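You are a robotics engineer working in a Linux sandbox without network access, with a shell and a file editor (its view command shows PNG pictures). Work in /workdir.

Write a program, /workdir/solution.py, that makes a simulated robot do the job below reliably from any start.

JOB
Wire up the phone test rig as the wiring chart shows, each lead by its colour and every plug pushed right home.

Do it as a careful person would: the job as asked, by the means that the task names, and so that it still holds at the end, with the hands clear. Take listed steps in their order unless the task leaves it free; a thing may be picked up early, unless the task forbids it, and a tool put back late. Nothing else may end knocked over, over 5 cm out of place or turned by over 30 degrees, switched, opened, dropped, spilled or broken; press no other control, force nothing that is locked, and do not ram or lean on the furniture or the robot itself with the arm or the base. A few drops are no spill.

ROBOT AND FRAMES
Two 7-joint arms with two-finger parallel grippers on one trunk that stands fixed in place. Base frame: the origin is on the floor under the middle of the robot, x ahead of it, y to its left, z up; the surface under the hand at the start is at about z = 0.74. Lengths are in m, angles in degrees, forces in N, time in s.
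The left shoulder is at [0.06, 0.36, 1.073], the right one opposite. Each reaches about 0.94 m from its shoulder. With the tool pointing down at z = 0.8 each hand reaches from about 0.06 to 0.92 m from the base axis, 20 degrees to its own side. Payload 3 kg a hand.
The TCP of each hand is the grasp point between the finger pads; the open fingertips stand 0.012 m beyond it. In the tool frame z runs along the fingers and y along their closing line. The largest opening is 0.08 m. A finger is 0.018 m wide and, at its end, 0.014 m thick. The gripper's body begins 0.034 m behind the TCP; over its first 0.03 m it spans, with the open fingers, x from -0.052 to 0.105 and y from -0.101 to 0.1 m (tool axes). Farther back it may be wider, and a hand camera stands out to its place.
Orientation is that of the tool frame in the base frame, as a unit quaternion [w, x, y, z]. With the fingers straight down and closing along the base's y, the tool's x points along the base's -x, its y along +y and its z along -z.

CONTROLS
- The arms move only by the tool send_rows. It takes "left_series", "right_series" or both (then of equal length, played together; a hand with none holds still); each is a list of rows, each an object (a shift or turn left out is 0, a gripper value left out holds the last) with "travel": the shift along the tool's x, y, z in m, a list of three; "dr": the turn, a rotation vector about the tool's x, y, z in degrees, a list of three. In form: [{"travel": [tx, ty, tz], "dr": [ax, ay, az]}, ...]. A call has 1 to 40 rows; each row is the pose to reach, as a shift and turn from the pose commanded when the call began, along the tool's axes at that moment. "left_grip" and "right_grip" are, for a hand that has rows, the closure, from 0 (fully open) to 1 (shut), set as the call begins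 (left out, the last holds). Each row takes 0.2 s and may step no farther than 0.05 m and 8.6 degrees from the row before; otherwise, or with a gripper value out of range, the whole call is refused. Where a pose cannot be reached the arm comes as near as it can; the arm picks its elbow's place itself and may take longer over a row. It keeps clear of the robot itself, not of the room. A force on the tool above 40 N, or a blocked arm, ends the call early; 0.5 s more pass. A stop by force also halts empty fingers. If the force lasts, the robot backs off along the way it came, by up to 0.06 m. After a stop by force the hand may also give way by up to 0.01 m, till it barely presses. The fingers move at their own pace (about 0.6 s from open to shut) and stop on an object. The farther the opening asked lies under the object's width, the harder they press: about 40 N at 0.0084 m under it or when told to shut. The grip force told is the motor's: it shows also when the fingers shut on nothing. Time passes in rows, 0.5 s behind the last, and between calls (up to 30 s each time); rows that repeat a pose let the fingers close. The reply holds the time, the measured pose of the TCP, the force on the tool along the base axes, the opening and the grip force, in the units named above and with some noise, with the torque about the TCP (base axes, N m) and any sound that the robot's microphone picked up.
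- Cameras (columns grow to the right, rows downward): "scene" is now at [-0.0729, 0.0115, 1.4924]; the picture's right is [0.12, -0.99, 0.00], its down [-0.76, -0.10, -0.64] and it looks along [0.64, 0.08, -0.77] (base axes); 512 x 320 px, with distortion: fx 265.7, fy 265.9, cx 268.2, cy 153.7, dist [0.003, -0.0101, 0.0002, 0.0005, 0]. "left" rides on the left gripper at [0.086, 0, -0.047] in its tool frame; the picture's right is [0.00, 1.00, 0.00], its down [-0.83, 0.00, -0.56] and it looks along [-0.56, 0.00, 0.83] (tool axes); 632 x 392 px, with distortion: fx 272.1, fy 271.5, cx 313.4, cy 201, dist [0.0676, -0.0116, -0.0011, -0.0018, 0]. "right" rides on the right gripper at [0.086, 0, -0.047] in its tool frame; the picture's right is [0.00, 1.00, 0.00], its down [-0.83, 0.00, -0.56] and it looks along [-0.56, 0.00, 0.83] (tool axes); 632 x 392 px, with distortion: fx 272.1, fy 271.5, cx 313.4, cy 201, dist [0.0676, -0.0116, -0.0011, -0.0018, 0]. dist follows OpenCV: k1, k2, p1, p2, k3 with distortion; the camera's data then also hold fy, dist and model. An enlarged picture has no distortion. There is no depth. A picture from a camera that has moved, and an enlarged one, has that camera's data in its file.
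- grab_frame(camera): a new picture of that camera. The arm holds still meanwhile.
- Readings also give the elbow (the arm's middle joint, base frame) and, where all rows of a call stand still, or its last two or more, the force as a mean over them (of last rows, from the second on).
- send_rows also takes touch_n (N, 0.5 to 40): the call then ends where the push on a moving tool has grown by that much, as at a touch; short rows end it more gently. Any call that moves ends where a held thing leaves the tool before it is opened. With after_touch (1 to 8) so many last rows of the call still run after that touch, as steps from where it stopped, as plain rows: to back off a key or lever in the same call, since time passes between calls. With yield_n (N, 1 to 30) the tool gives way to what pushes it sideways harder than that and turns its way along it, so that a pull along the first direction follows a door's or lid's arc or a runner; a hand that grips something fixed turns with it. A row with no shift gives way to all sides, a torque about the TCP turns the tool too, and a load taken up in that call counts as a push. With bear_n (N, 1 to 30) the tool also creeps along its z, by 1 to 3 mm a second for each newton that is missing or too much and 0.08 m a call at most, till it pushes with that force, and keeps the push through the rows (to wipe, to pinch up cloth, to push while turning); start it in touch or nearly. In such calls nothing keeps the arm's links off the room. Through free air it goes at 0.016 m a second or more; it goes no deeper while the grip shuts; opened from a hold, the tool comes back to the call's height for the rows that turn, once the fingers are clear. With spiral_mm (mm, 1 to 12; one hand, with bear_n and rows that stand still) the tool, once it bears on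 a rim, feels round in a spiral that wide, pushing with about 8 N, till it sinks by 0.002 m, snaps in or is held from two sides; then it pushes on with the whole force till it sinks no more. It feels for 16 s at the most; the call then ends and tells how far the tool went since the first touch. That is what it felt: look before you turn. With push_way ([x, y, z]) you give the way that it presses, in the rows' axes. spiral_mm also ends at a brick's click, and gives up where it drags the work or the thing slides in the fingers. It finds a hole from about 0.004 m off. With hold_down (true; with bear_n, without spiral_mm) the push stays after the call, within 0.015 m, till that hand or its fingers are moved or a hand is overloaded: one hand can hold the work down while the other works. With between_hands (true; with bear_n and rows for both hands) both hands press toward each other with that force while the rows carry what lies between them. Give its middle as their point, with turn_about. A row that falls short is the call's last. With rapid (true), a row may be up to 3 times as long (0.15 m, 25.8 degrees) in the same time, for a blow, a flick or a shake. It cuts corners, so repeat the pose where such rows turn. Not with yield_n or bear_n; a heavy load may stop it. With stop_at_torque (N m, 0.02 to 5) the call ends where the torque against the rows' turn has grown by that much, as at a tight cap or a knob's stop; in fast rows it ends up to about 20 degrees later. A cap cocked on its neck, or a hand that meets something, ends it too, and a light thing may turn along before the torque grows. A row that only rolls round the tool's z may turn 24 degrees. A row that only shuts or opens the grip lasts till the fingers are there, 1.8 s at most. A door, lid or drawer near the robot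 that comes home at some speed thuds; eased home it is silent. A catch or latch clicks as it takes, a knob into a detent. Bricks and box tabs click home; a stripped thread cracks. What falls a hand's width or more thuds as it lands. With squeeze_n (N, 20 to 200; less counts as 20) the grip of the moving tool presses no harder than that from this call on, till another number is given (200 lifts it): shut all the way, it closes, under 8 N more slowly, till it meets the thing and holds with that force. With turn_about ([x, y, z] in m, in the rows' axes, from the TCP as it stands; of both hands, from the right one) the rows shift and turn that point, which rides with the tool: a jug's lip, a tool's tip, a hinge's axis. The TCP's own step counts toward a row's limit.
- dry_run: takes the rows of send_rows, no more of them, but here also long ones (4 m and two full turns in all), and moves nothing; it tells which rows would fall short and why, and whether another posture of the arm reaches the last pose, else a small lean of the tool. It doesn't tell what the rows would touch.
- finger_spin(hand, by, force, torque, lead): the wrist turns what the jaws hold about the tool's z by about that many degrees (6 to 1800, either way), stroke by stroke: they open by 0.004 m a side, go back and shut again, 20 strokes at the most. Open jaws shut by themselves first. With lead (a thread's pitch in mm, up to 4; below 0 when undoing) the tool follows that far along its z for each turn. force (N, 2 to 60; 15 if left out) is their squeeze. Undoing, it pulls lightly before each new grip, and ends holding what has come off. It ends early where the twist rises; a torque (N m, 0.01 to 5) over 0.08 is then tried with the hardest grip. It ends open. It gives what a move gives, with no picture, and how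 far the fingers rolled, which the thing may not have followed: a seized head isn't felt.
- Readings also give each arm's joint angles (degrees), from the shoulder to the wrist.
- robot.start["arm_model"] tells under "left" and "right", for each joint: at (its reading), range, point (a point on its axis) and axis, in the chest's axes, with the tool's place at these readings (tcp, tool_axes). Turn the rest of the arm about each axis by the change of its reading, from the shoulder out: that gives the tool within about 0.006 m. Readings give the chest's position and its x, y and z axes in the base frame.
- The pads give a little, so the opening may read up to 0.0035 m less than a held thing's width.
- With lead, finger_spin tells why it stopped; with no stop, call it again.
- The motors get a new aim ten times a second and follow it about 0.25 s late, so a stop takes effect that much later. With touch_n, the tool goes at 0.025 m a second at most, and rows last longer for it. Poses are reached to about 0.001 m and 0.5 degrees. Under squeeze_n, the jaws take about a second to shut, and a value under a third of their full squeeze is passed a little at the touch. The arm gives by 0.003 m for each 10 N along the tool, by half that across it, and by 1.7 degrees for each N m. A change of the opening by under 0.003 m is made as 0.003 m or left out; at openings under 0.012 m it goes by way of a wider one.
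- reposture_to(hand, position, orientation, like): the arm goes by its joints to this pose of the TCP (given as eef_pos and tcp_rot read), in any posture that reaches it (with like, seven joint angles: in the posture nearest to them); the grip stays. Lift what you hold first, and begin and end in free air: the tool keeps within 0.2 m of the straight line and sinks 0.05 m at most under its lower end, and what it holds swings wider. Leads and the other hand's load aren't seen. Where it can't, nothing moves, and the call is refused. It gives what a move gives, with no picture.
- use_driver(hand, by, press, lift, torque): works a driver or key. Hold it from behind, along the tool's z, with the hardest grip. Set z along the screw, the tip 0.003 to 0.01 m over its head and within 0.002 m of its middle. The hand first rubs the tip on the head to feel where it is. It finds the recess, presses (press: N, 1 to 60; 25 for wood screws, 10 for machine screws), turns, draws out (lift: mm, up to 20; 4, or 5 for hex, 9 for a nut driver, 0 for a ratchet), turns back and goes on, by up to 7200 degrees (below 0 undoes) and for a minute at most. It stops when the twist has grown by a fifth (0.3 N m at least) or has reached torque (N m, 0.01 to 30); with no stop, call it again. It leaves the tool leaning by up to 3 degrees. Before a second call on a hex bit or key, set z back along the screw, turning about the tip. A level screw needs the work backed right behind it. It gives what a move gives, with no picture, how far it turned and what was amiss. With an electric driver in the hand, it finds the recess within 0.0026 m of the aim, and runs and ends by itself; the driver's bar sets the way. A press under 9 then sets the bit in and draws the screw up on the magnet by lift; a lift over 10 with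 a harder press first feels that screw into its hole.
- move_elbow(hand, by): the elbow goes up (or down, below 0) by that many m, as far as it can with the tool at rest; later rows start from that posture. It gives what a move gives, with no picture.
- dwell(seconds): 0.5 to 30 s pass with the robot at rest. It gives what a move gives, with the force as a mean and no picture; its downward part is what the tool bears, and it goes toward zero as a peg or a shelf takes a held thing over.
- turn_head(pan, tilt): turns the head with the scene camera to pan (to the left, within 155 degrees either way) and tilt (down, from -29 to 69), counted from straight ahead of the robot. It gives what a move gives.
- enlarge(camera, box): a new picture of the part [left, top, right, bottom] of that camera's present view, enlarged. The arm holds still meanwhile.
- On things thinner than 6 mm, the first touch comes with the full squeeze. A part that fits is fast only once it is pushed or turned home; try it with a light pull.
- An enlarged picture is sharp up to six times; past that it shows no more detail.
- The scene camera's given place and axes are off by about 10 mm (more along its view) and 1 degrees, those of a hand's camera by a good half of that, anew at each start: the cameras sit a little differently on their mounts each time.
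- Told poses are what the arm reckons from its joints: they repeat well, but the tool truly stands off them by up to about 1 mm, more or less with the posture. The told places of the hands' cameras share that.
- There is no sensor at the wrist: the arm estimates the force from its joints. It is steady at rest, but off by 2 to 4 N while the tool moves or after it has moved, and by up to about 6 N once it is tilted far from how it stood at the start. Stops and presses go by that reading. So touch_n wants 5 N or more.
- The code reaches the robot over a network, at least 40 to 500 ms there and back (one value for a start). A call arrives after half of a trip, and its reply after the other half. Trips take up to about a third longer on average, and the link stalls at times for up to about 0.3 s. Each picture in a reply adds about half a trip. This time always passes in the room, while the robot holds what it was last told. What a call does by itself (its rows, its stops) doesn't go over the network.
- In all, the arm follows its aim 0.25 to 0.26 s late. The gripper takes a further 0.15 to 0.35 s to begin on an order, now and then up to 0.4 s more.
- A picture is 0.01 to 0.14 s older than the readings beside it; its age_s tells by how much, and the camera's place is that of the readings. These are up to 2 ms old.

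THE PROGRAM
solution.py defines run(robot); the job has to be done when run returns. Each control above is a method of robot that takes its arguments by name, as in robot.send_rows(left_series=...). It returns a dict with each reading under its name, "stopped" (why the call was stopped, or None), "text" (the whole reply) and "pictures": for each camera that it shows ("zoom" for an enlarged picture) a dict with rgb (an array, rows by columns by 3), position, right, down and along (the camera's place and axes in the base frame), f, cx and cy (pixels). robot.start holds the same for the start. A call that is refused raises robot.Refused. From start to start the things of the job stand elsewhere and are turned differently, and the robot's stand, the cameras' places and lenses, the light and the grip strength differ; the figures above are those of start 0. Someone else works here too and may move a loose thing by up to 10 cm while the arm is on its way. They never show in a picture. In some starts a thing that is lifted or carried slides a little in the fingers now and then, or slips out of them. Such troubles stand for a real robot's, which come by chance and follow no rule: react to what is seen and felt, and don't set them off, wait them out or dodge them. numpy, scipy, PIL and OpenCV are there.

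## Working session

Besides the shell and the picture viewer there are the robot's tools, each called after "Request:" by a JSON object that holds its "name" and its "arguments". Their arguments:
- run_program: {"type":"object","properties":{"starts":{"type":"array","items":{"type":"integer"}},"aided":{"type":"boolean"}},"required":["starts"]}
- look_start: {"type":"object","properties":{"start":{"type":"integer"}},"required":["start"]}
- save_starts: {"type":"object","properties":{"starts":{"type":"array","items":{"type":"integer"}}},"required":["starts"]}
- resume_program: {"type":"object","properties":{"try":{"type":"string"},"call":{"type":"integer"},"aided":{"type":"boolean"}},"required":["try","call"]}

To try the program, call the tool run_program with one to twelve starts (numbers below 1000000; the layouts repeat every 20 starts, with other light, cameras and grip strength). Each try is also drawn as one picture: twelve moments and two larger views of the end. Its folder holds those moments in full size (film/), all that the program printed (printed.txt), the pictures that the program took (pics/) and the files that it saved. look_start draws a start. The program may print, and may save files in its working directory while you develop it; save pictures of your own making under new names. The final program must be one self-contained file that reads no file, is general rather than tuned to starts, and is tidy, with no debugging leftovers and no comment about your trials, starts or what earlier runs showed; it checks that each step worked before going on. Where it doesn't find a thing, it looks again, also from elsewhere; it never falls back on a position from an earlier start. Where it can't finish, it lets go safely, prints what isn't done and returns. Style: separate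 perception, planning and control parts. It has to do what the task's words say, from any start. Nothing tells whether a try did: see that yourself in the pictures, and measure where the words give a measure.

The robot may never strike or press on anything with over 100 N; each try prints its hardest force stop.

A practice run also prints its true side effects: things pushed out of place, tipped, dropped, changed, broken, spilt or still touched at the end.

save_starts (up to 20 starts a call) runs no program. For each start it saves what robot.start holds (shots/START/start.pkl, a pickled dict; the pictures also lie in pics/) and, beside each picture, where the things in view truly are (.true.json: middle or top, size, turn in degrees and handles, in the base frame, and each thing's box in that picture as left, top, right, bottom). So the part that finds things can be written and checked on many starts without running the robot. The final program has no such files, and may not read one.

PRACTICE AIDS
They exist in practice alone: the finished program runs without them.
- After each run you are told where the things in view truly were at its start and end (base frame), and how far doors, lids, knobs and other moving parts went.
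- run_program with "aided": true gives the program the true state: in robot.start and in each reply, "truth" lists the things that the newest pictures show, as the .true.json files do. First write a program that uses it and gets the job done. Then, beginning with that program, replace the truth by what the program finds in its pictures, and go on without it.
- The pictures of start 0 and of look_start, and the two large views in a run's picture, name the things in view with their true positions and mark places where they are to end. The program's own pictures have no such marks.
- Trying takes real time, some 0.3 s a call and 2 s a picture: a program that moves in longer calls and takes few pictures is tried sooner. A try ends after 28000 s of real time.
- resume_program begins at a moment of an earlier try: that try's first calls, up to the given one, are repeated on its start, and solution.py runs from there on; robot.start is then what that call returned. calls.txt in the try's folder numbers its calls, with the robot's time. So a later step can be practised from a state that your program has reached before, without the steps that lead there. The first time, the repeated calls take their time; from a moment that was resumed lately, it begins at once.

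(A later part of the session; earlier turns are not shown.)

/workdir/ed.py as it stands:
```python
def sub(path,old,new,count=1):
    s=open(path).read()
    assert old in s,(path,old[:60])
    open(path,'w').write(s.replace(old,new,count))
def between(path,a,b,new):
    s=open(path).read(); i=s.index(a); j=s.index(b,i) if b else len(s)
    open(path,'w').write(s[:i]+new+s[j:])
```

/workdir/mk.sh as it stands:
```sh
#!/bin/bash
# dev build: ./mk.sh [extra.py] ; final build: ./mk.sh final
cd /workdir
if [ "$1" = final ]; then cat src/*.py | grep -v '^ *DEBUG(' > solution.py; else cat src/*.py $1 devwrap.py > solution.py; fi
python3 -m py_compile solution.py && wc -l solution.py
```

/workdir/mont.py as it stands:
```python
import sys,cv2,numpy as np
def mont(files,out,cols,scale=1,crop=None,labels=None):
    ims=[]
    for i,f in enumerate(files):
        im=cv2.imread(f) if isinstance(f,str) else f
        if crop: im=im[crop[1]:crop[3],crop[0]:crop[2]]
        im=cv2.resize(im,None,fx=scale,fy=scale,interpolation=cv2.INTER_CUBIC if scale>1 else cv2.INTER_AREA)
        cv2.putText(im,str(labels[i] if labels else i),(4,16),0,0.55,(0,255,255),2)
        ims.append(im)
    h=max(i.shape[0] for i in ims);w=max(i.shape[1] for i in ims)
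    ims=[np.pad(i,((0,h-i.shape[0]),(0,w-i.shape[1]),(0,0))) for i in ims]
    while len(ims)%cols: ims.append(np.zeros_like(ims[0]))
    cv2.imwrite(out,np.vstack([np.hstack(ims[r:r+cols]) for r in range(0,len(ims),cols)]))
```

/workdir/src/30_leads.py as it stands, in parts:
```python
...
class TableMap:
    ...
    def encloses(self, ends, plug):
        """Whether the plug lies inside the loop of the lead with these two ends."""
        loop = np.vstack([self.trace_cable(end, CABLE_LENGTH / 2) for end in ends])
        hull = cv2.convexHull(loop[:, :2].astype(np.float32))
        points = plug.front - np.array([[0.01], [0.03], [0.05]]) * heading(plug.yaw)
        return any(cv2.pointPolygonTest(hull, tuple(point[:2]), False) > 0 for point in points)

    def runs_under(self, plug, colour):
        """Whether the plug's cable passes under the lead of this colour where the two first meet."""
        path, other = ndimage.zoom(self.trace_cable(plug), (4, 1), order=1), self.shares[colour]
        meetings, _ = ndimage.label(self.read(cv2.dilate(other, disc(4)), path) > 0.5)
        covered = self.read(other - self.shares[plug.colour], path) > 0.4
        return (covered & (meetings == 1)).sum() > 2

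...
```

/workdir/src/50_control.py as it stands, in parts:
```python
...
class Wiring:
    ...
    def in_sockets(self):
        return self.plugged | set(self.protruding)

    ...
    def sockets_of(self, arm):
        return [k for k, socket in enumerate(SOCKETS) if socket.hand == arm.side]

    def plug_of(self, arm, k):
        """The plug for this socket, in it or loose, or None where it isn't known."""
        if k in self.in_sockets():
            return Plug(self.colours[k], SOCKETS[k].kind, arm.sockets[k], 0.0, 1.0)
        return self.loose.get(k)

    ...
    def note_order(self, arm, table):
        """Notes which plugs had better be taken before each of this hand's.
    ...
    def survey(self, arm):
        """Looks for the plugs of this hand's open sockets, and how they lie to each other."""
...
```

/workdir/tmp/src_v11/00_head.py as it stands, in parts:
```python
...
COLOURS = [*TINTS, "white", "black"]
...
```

Request:
{"name": "resume_program", "arguments": {"try": "033_start90", "call": 515, "aided": true}}

```text
start 90: the program ran to its end; ended at 1193 s after 46 calls; force stops 0; side effects: none; picture: runs/036_start90/film.png
truly, at the start (base frame, m): blue lead middle [0.376, 0.188, 0.742]; blue phone plug middle [0.486, 0.204, 0.744], turned -96.0 degrees; blue usb plug middle [0.48, 0.149, 0.744], turned -96.0 degrees; red lead middle [0.415, -0.139, 0.743]; red banana plug middle [0.498, -0.061, 0.745], turned -66.0 degrees; red banana plug middle [0.526, -0.11, 0.745], turned -61.0 degrees; black lead middle [0.411, 0.079, 0.742]; black banana plug middle [0.525, 0.091, 0.745], turned -98.0 degrees; black banana plug middle [0.517, 0.036, 0.745], turned -98.0 degrees; white lead middle [0.334, -0.164, 0.743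]; white usb plug middle [0.439, -0.129, 0.745], turned -86.0 degrees; white phone plug middle [0.442, -0.175, 0.745], turned -82.0 degrees; yellow lead middle [0.438, -0.399, 0.743]; yellow usb plug middle [0.545, -0.402, 0.744], turned -105.0 degrees; yellow power plug middle [0.54, -0.458, 0.745], turned -108.0 degrees; green lead middle [0.398, -0.334, 0.743]
truly, at the end (base frame, m): blue lead middle [0.485, 0.118, 0.76]; blue phone plug middle [0.591, 0.161, 0.776], turned -90.0 degrees; blue usb plug middle [0.591, 0.08, 0.776], turned -90.0 degrees; red lead middle [0.485, -0.072, 0.755]; red banana plug middle [0.568, 0.026, 0.748], turned -59.0 degrees; red banana plug middle [0.593, -0.078, 0.776], turned -90.0 degrees; black lead middle [0.485, -0.068, 0.758]; black banana plug middle [0.593, -0.014, 0.776], turned -90.0 degrees; black banana plug middle [0.593, -0.116, 0.776], turned -90.0 degrees; white lead middle [0.469, -0.137, 0.757]; white usb plug middle [0.591, -0.158, 0.776], turned -91.0 degrees; white phone plug middle [0.479, -0.252, 0.747], turned -132.0 degrees; yellow lead middle [0.5, -0.311, 0.762]; yellow usb plug middle [0.591, -0.198, 0.776], turned -90.0 degrees; yellow power plug middle [0.592, -0.421, 0.776], turned -91.0 degrees; green lead middle [0.509, -0.303, 0.762]
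truly, parts that move: brown mailer right wall top turns from 90 (shut) to 0 (open) degrees: 0 at the start, 0 to 0 on the way, 0 at the end; brown mailer right outer wall turns from 90 (shut) to 0 (open) degrees: -0 at the start, -0 to -0 on the way, -0 at the end; brown mailer right inner wall turns from 90 (shut) to 0 (open) degrees: 0 at the start, 0 to 0 on the way, 0 at the end; brown mailer right front ear turns from 90 (shut) to 0 (open) degrees: -0 at the start, -0 to -0 on the way, -0 at the end; brown mailer right back ear turns from 90 (shut) to 0 (open) degrees: 0 at the start, 0 to 0 on the way, 0 at the end
open {8}
```

```bash
cd /workdir && cp tmp/solution_v10_final.py solution.py; R=$(ls runs | tail -1); python3 p2.py 60 $R; grep -E 'heights|gripped|MISHAP|STEP' runs/$R/out.txt | cut -c1-200
```

```text
start90  S8~4(p8,r43,c40) S8(p14,r43,c30) | 1193s
1106s c19 p8 heights z=[20, 17, 16, 17, 18, 18, 16, 14, 12, 10, 7, 1]
1106s c19 p8 STEP k=8 shift=[ 0.4464 -0.2204  0.7542] grasp=((-69.09), (0.0), (0.043), (0.004), (0.013), (40.213)) entry=[-0.002   0.0035  0.    ] draw=0.026 bl=set() at=[ 0.5089 -0.2704  0.744 ]
1130s c27 p8 gripped gap=0.0015 force=[ 0.4  0.8 -1.2] err=[0.9729 0.2087 0.6   ]
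1162s c39 p14 heights z=[7, 8, 8, 9, 11, 11, 10, 10, 10, 9, 7, 2]
1162s c39 p14 STEP k=8 shift=[ 0.4464 -0.2261  0.7542] grasp=((-43.055), (0.0), (0.043), (0.004), (0.013), (30.0)) entry=None draw=0.008 bl=set() at=[ 0.5033 -0.2561  0.744 ]
1174s c42 p14 gripped gap=0.0038 force=[-0.3  0.8  2.7] err=[0.8606 0.2858 0.5   ]
```

```bash
cd /workdir && cat sv.py; python3 sv.py 033_start130 3 1.0 right 0 100
```

```text
# sv.py RUN COLS SCALE SIDE [from to]: the survey views (turned upright) of a dev run
import sys,glob,pickle,cv2,numpy as np
from mont import mont
run,cols,scale,side=sys.argv[1],int(sys.argv[2]),float(sys.argv[3]),sys.argv[4]
a,b=(int(x) for x in sys.argv[5:7]) if len(sys.argv)>5 else (0,9999)
L=[]
for i in range(len(glob.glob(f'runs/{run}/log*.pkl'))): L+=pickle.load(open(f'runs/{run}/log{i}.pkl','rb'))
ims,lab=[],[]
for n,e in enumerate(L):
    if a<=n<=b and e['cam']==side and e['tag']=='table_view' and L[n-1]['tag']!='look_closely':
        im=cv2.imdecode(e['pic']['rgb'],1)[::-1,::-1,::-1]
        ims.append(np.ascontiguousarray(im[50:370,110:530])); lab.append(n)
mont(ims,'tmp/b.png',cols,scale,labels=lab)
```

View /workdir/tmp/b.png

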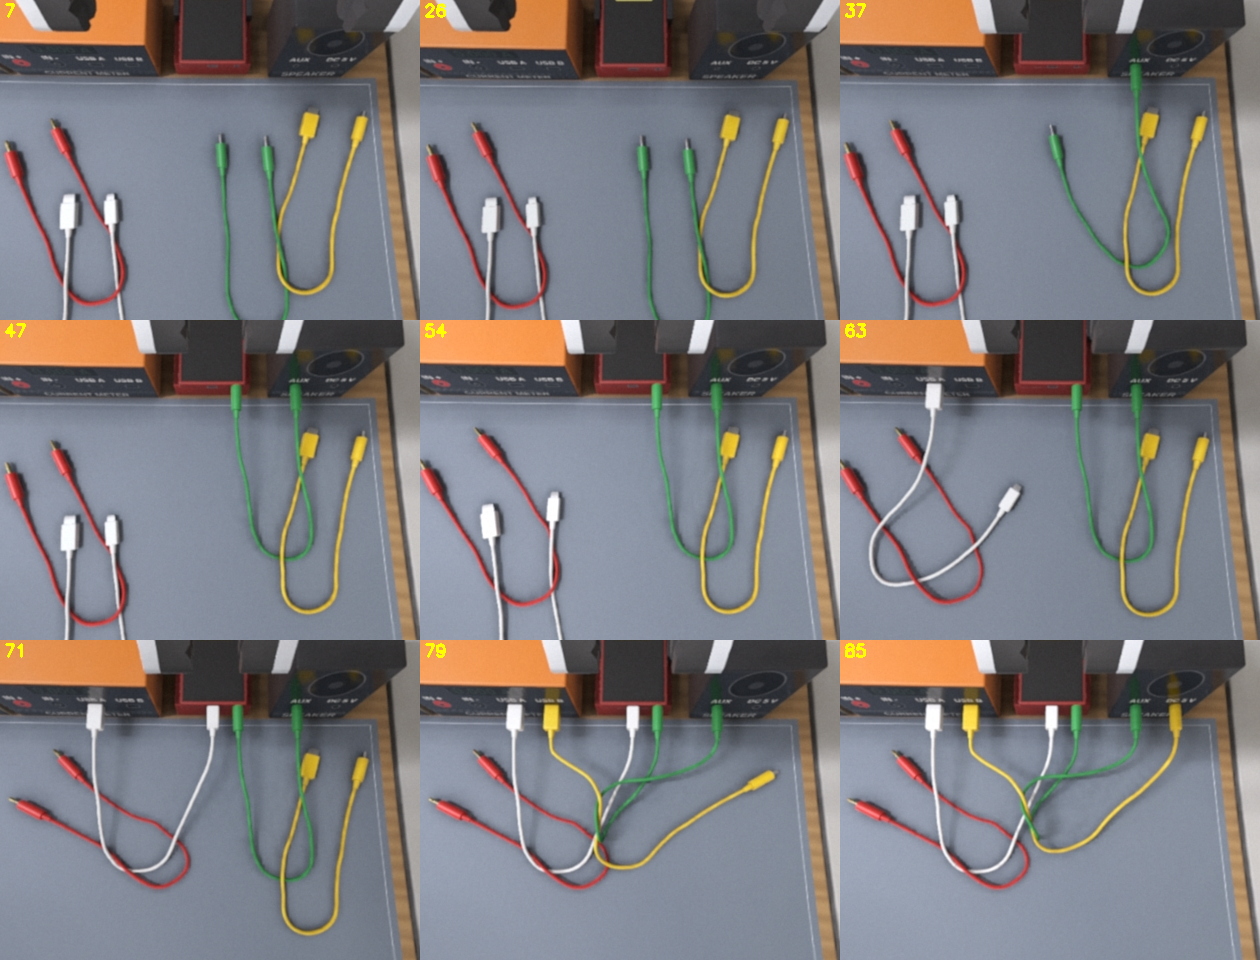

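```bash
cd /workdir && cat t45.py; cp -r src tmp/src_v11b; python3 - <<'E'
from ed import *
f='src/50_control.py'
between(f,"    def note_order(self, arm, table):","    def survey(self, arm):",'''    def note_order(self, arm, table):
        """Notes which plugs had better be taken before each of this hand's.

        These are the plugs in its lead's loop, those of a lead in the way, those of a lead that its cable would sweep
        along, and those for the sockets across which it would sweep that lead.
        """
        planner = self.planner(arm, table)
        self.too_early[self.sockets_of(arm)] = 0
        for k in set(self.sockets_of(arm)) & set(self.loose):
            plug, mate, place = self.loose[k], self.loose.get(self.mates[k]), arm.sockets[k]
            right, left = sorted((plug.front[1], place[1]))
            blockers = planner.blockers(plug, place)
            swept = {colour for colour in COLOURS if colour != plug.colour and table.runs_under(plug, colour)}
            for n, other in self.loose.items():
                self.too_early[k, n] = max(
                    1.0 * (other.colour != plug.colour and mate is not None and table.encloses([plug, mate], other)),
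                    0.25 * (n != k and other.colour in blockers),
                    4 * abs(place[1] - other.front[1]) * (other.colour in swept and right < other.front[1] < left),
                    0.5 * bool(swept and right < arm.sockets[n][1] < left))

''')
E
ls runs | grep -E '^(018|026|028|030|033)' | tr '\n' ' '
```

```text
# replay whole surveys + ranking from the logs: t45.py N RUN... (first N surveys), with and without the under-crossing rule
from S import *
import sys,types
COL='blue blue red black red black white yellow white green green yellow'.split()
st=pickle.load(open('shots/0/start.pkl','rb'))
class FakeArm(Arm):
    pose=property(lambda s:Pose(*s.l['pose']) if hasattr(s,'l') else None); opening=property(lambda s:s.l['gap']); joints=property(lambda s:s.l['joints'])
    def look(s,point=None,zoom=1):
        if point is None: return View(s.l['pic'],s.l['mount'])
        c=min(s.close,key=lambda c:np.linalg.norm(middle_of(Plug(*c['guess']))-point)); return View(c['pic'],c['mount'])
def order(w,arm,early):
    plugged=set(w.plugged); side=arm.side; out=[]
    while len(plugged)<12:
        c=order_costs(arm.sockets,w.mates,w.loose,plugged,side,early); k=int(np.argmin(c)); out.append(k); plugged.add(k); side=SOCKETS[k].hand
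    return [k for k in out if k in w.loose]
for run in sys.argv[2:]:
    L=getlog(run); w=Wiring(types.SimpleNamespace(start=st)); w.arms={s:FakeArm(w.robot,s) for s in w.arms}; w.colours=COL
    w.mates=[next(n for n,o in enumerate(COL) if o==c and n!=k) for k,c in enumerate(COL)]; w.look_down=lambda *a:None
    old=np.zeros((12,12))
    T=[list.__getitem__(L,i)['tag'] for i in range(len(L))]+['']
    for n in [i for i in range(len(L)) if T[i]=='table_view' and T[i+1]=='find_ends'][:int(sys.argv[1])]:
        l=L[n]; arm=w.arms[l['cam']]; arm.l=l; arm.sockets=l['sockets']; w.meter=arm.sockets.mean(0)-np.mean([s.offset for s in SOCKETS])*EY
        i=n+1; arm.close=[]
        while T[i]=='find_ends': arm.close.append(L[i]); i+=1
        w.plugged=set(l.get('ins') or []); w.loose={k:p for k,p in w.loose.items() if k not in w.plugged}; w.survey(arm)
        new=w.too_early.copy(); ru=TableMap.runs_under; TableMap.runs_under=lambda *a:False; w.too_early=old; w.survey(arm); TableMap.runs_under=ru; w.too_early=new
        u=[(int(a),int(b),round(float(new[a,b]),2)) for a,b in np.argwhere(new!=old)]
        if u and n>8:
            a,b=order(w,arm,old),order(w,arm,new)
            print(run,f'p{n}',u,*a,'=>',*(b if a!=b else ['same']))
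018_start0 018_start10 018_start14 018_start15 018_start16 018_start18 018_start19 018_start2 018_start3 018_start7 018_start8 018_start9 026_start61 026_start70 026_start73 026_start78 028_start110 028_start130 028_start150 028_start90 030_start12 030_start15 030_start16 030_start7 033_start110 033_start130 033_start150 033_start31 033_start70 033_start90 033_start91 
```

```bash
cd /workdir && time python3 t45.py 6 018_start0 018_start14 018_start15 018_start16 018_start18 018_start19 018_start2 018_start3 018_start7 018_start8 018_start9 026_start61 026_start73 030_start12 033_start110 033_start130 033_start150 033_start31 033_start70 033_start90 2>&1 | cut -c1-200
```

```text
Still running in the background as job /tmp/bash_jobs.1000/ecb2b5d69437 (pid 5754).
```

```bash
cat /tmp/bash_jobs.1000/ecb2b5d69437/stdout /tmp/bash_jobs.1000/ecb2b5d69437/stderr
```

```text
018_start0 p19 [(7, 8, 0.5), (7, 9, 0.36)] 4 5 2 3 1 0 8 7 9 6 11 10 => same
018_start0 p30 [(7, 8, 0.5), (7, 9, 0.36)] 5 2 3 1 0 8 7 9 6 11 10 => same
018_start0 p40 [(7, 8, 0.5), (7, 9, 0.36)] 2 3 1 0 8 7 9 6 11 10 => same
018_start0 p49 [(3, 1, 0.5), (7, 8, 0.5), (7, 9, 0.36)] 3 1 0 8 7 9 6 11 10 => 1 3 0 8 7 9 6 11 10
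018_start0 p57 [(7, 8, 0.5), (7, 9, 0.36)] 1 0 8 7 9 6 11 10 => same
018_start14 p49 [(3, 1, 0.5)] 8 11 7 10 6 9 3 1 0 => 1 8 11 7 10 6 9 0 3
018_start14 p53 [(3, 1, 0.5)] 8 11 7 10 6 9 3 1 0 => 8 11 7 10 6 9 1 0 3
018_start18 p30 [(5, 2, 0.23), (5, 3, 0.5)] 5 2 3 1 10 8 9 6 11 7 0 => same
018_start19 p38 [(3, 2, 0.5)] 0 4 5 2 3 6 11 10 9 8 7 => same
018_start2 p19 [(2, 3, 0.5)] 0 7 10 11 9 8 6 4 5 2 3 1 => same
018_start2 p47 [(9, 8, 0.5), (10, 9, 0.5)] 10 9 8 6 11 4 5 2 3 1 => 8 10 6 9 11 4 5 2 3 1
018_start2 p57 [(9, 8, 0.5)] 9 8 6 11 4 5 2 3 1 => 8 6 9 11 4 5 2 3 1
018_start8 p40 [(5, 3, 0.5), (5, 4, 0.5)] 4 5 10 9 7 8 6 11 3 1 0 => same
018_start8 p50 [(5, 3, 0.5)] 10 9 7 8 6 11 5 3 1 0 => same
018_start8 p55 [(5, 3, 0.5)] 10 9 8 6 7 11 5 3 1 0 => 10 9 7 8 6 11 5 3 1 0
026_start61 p19 [(10, 9, 0.5)] 1 5 2 4 3 0 8 11 7 10 6 9 => same
026_start61 p30 [(3, 2, 0.5), (10, 9, 0.5)] 5 2 4 3 0 8 11 7 10 6 9 => same
026_start61 p40 [(10, 9, 0.5)] 2 4 3 0 8 11 7 10 6 9 => same
026_start61 p49 [(10, 9, 0.5)] 4 3 0 8 11 7 10 6 9 => same
026_start61 p58 [(10, 9, 0.5)] 3 0 8 11 7 10 6 9 => same
026_start73 p19 [(5, 2, 0.5), (5, 3, 0.5), (5, 4, 0.5)] 10 9 8 6 11 7 4 5 2 3 1 0 => 10 9 8 11 7 6 2 4 5 3 1 0
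026_start73 p26 [(5, 2, 0.5), (5, 3, 0.5), (5, 4, 0.5), (6, 5, 0.5)] 10 9 8 6 11 7 4 5 2 3 1 0 => 10 9 8 6 11 7 2 4 5 3 1 0
026_start73 p37 [(5, 2, 0.5), (5, 3, 0.5), (5, 4, 0.5), (6, 5, 0.5)] 11 7 9 8 6 4 5 2 3 1 0 => 11 7 9 8 6 2 4 5 3 1 0
026_start73 p47 [(5, 2, 0.5), (5, 3, 0.5), (5, 4, 0.5), (6, 5, 0.5), (7, 8, 0.5), (7, 9, 0.5)] 9 7 8 6 4 5 2 3 1 0 => 9 8 6 7 2 4 5 3 1 0
026_start73 p56 [(5, 2, 0.5), (5, 3, 0.5), (5, 4, 0.5), (6, 5, 0.5), (7, 8, 0.5)] 7 8 6 4 5 2 3 1 0 => 8 6 7 2 4 5 3 1 0
033_start110 p19 [(2, 3, 0.5), (7, 8, 0.5), (7, 9, 0.5), (7, 10, 0.61)] 7 9 8 6 10 11 4 5 3 1 0 2 => 9 8 6 10 7 11 4 5 3 1 0 2
033_start110 p26 [(2, 3, 0.5), (7, 8, 0.5), (7, 9, 0.5), (7, 10, 0.61)] 7 9 8 6 10 11 4 5 3 1 0 2 => 9 8 6 10 7 11 4 5 3 1 0 2
033_start110 p37 [(2, 3, 0.5), (7, 8, 0.5), (7, 9, 0.5)] 7 9 8 6 11 4 5 3 1 0 2 => 9 8 6 7 11 4 5 3 1 0 2
033_start110 p47 [(2, 3, 0.5), (7, 8, 0.5)] 7 8 6 11 4 5 3 1 0 2 => 8 6 7 11 4 5 3 1 0 2
033_start110 p57 [(2, 3, 0.5)] 8 6 11 4 5 3 1 0 2 => same
033_start130 p19 [(2, 3, 0.5), (7, 8, 0.5), (7, 9, 0.5), (7, 10, 0.61)] 7 9 8 6 10 11 4 5 3 1 0 2 => 9 8 6 10 7 11 4 5 3 1 0 2
033_start130 p26 [(2, 3, 0.5), (7, 8, 0.5), (7, 9, 0.5), (7, 10, 0.61), (8, 7, 0.5)] 7 9 8 6 10 11 4 5 3 1 0 2 => 9 8 6 10 7 11 4 5 3 1 0 2
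033_start130 p37 [(2, 3, 0.5), (7, 8, 0.5), (7, 9, 0.5)] 7 9 8 6 11 4 5 3 1 0 2 => 9 8 6 7 11 4 5 3 1 0 2
033_start130 p47 [(2, 3, 0.5), (7, 8, 0.5), (8, 7, 0.5)] 7 8 6 11 4 5 3 1 0 2 => same
033_start130 p54 [(2, 3, 0.5), (7, 8, 0.5)] 6 7 8 11 4 5 3 1 0 2 => 6 8 7 11 4 5 3 1 0 2
033_start150 p19 [(2, 3, 0.5), (7, 8, 0.5), (7, 9, 0.5), (7, 10, 0.61)] 7 9 8 6 10 11 4 5 3 1 0 2 => 9 8 6 10 7 11 4 5 3 1 0 2
033_start150 p26 [(2, 3, 0.5), (7, 8, 0.5), (7, 9, 0.5), (7, 10, 0.61)] 7 9 8 6 10 11 4 5 3 1 0 2 => 9 8 6 10 7 11 4 5 3 1 0 2
033_start150 p38 [(2, 3, 0.5), (7, 8, 0.5), (7, 9, 0.5), (7, 10, 0.59)] 7 10 9 8 6 11 4 5 3 1 0 2 => 10 9 8 6 7 11 4 5 3 1 0 2
033_start150 p49 [(2, 3, 0.5), (7, 8, 0.5), (7, 9, 0.5), (7, 10, 0.58)] 7 10 9 8 6 11 4 5 3 1 0 2 => 10 9 8 6 7 11 4 5 3 1 0 2
033_start150 p60 [(2, 3, 0.5), (7, 8, 0.5), (7, 9, 0.5)] 7 9 8 6 11 4 5 3 1 0 2 => 9 8 6 7 11 4 5 3 1 0 2
033_start31 p19 [(3, 2, 0.5), (5, 2, 0.25), (5, 3, 0.5), (5, 4, 0.5)] 0 4 5 2 3 1 6 11 7 10 9 8 => same
033_start31 p30 [(3, 2, 0.5), (5, 2, 0.24), (5, 3, 0.5), (5, 4, 0.5)] 4 5 2 3 1 6 11 7 10 9 8 => same
033_start70 p19 [(2, 3, 0.5), (7, 8, 0.5), (7, 9, 0.5), (7, 10, 0.61)] 7 9 8 6 10 11 4 5 3 1 0 2 => 9 8 6 10 7 11 4 5 3 1 0 2
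033_start70 p26 [(2, 3, 0.5), (7, 8, 0.5), (7, 9, 0.5), (7, 10, 0.61)] 6 4 5 3 1 0 2 7 9 8 10 11 => 6 4 5 3 1 0 2 9 8 10 7 11
033_start70 p39 [(2, 3, 0.5), (7, 8, 0.5), (7, 9, 0.5), (7, 10, 0.61)] 6 4 5 3 1 0 2 9 8 11 7 10 => 6 4 5 3 1 0 2 9 8 10 11 7
033_start70 p51 [(2, 3, 0.5), (7, 8, 0.5), (7, 9, 0.5), (7, 10, 0.61)] 9 8 7 10 11 4 5 3 1 0 2 => 9 8 10 7 11 4 5 3 1 0 2
033_start70 p61 [(2, 3, 0.5), (7, 8, 0.5), (7, 9, 0.5)] 9 8 7 11 4 5 3 1 0 2 => same
033_start90 p19 [(2, 3, 0.5), (7, 8, 0.5), (7, 9, 0.5), (7, 10, 0.61)] 7 9 8 6 10 11 4 5 3 1 0 2 => 9 8 6 10 7 11 4 5 3 1 0 2
033_start90 p26 [(2, 3, 0.5), (7, 8, 0.5), (7, 9, 0.5), (7, 10, 0.61)] 7 9 8 6 10 11 4 5 3 1 0 2 => 9 8 10 7 6 11 4 5 3 1 0 2
033_start90 p37 [(2, 3, 0.5), (7, 8, 0.5), (7, 9, 0.5)] 7 9 8 6 11 4 5 3 1 0 2 => 9 8 6 7 11 4 5 3 1 0 2
033_start90 p47 [(2, 3, 0.5), (7, 8, 0.5)] 7 8 6 11 4 5 3 1 0 2 => 8 7 6 11 4 5 3 1 0 2
033_start90 p57 [(2, 3, 0.5)] 8 6 11 4 5 3 1 0 2 => same

real	15m48.880s
user	20m31.287s
sys	0m20.481s
```

```bash
cd /workdir && python3 - <<'E'
from ed import *
f='src/50_control.py'
between(f,"        planner = self.planner(arm, table)\n        self.too_early","    def survey(self, arm):",'''        planner, ends = self.planner(arm, table), [self.plug_of(arm, n) for n in self.in_sockets() | set(self.loose)]
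        self.too_early[self.sockets_of(arm)] = 0
        for k in set(self.sockets_of(arm)) & set(self.loose):
            plug, mate, place = self.loose[k], self.loose.get(self.mates[k]), arm.sockets[k]
            right, left = sorted((plug.front[1], place[1]))
            passed = {end.colour for end in ends if right < end.front[1] < left} - {plug.colour}
            swept, blockers = {colour for colour in passed if table.runs_under(plug, colour)}, planner.blockers(plug, place)
            for n, other in self.loose.items():
                self.too_early[k, n] = max(
                    1.0 * (other.colour != plug.colour and mate is not None and table.encloses([plug, mate], other)),
                    0.25 * (n != k and other.colour in blockers),
                    4 * abs(place[1] - other.front[1]) * (other.colour in swept and right < other.front[1] < left),
                    4 * abs(place[1] - arm.sockets[n, 1]) * bool(swept and right < arm.sockets[n, 1] < left))

''')
E
export OMP_NUM_THREADS=1 OPENBLAS_NUM_THREADS=1
(python3 t45.py 6 018_start0 018_start14 018_start2 026_start73 > tmp/o1.txt 2>&1 &) ; python3 t45.py 6 018_start8 033_start130 033_start70 033_start90 > tmp/o2.txt 2>&1; sleep 30; cat tmp/o1.txt tmp/o2.txt | grep -v same | cut -c1-200
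```

```text
018_start0 p49 [(3, 1, 0.37), (7, 8, 0.36), (7, 9, 0.36)] 3 1 0 8 7 9 6 11 10 => 1 3 0 8 7 9 6 11 10
026_start73 p19 [(5, 2, 0.57), (5, 3, 0.41), (5, 4, 0.15)] 10 9 8 6 11 7 4 5 2 3 1 0 => 10 9 8 6 11 7 2 4 5 3 1 0
026_start73 p26 [(5, 2, 0.57), (5, 3, 0.41), (5, 4, 0.15)] 10 9 8 6 11 7 4 5 2 3 1 0 => 10 9 8 6 11 7 2 4 5 3 1 0
026_start73 p37 [(5, 2, 0.57), (5, 3, 0.41), (5, 4, 0.15)] 11 7 9 8 6 4 5 2 3 1 0 => 11 7 9 8 6 2 4 5 3 1 0
026_start73 p47 [(5, 2, 0.57), (5, 3, 0.41), (5, 4, 0.15), (7, 8, 0.36), (7, 9, 0.46)] 9 7 8 6 4 5 2 3 1 0 => 9 8 6 7 2 4 5 3 1 0
026_start73 p56 [(5, 2, 0.57), (5, 3, 0.41), (5, 4, 0.15), (7, 8, 0.36)] 7 8 6 4 5 2 3 1 0 => 8 6 7 2 4 5 3 1 0
018_start8 p50 [(5, 3, 0.41)] 10 9 7 8 6 11 5 3 1 0 => 5 10 9 7 8 11 6 3 1 0
018_start8 p55 [(5, 3, 0.41)] 10 9 8 6 7 11 5 3 1 0 => 10 9 7 8 6 11 5 3 1 0
033_start130 p19 [(7, 8, 0.36), (7, 9, 0.46), (7, 10, 0.72)] 7 9 8 6 10 11 4 5 3 1 0 2 => 9 8 6 10 7 11 4 5 3 1 0 2
033_start130 p26 [(7, 8, 0.36), (7, 9, 0.46), (7, 10, 0.72)] 7 9 8 6 10 11 4 5 3 1 0 2 => 9 8 6 10 7 11 4 5 3 1 0 2
033_start130 p37 [(7, 8, 0.36), (7, 9, 0.46)] 7 9 8 6 11 4 5 3 1 0 2 => 9 8 6 7 11 4 5 3 1 0 2
033_start130 p47 [(7, 8, 0.36)] 7 8 6 11 4 5 3 1 0 2 => 8 6 7 11 4 5 3 1 0 2
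033_start130 p54 [(7, 8, 0.36)] 6 7 8 11 4 5 3 1 0 2 => 6 8 7 11 4 5 3 1 0 2
033_start70 p19 [(7, 8, 0.36), (7, 9, 0.46), (7, 10, 0.72)] 7 9 8 6 10 11 4 5 3 1 0 2 => 9 8 6 10 7 11 4 5 3 1 0 2
033_start70 p26 [(7, 8, 0.36), (7, 9, 0.46), (7, 10, 0.72)] 6 4 5 3 1 0 2 7 9 8 10 11 => 6 4 5 3 1 0 2 9 8 10 7 11
033_start70 p39 [(7, 8, 0.36), (7, 9, 0.46), (7, 10, 0.72)] 6 4 5 3 1 0 2 9 8 11 7 10 => 6 4 5 3 1 0 2 9 8 10 11 7
033_start70 p51 [(7, 8, 0.36), (7, 9, 0.46), (7, 10, 0.72)] 9 8 7 10 11 4 5 3 1 0 2 => 9 8 10 7 11 4 5 3 1 0 2
033_start90 p19 [(7, 8, 0.36), (7, 9, 0.46), (7, 10, 0.72)] 7 9 8 6 10 11 4 5 3 1 0 2 => 9 8 6 10 7 11 4 5 3 1 0 2
033_start90 p26 [(7, 8, 0.36), (7, 9, 0.46), (7, 10, 0.72)] 7 9 8 6 10 11 4 5 3 1 0 2 => 9 8 10 7 6 11 4 5 3 1 0 2
033_start90 p37 [(7, 8, 0.36), (7, 9, 0.46)] 7 9 8 6 11 4 5 3 1 0 2 => 9 8 6 7 11 4 5 3 1 0 2
033_start90 p47 [(7, 8, 0.36)] 7 8 6 11 4 5 3 1 0 2 => 8 7 6 11 4 5 3 1 0 2
```

```bash
cd /workdir && python3 tidy.py; sed -i "s/!='look_closely'/not in('look_closely','map_round')/" sv.py; ./mk.sh
```

```text
attrs set()
default never overridden outline count
max line 128 lines>130: 0 >120: 34
1947 solution.py
```

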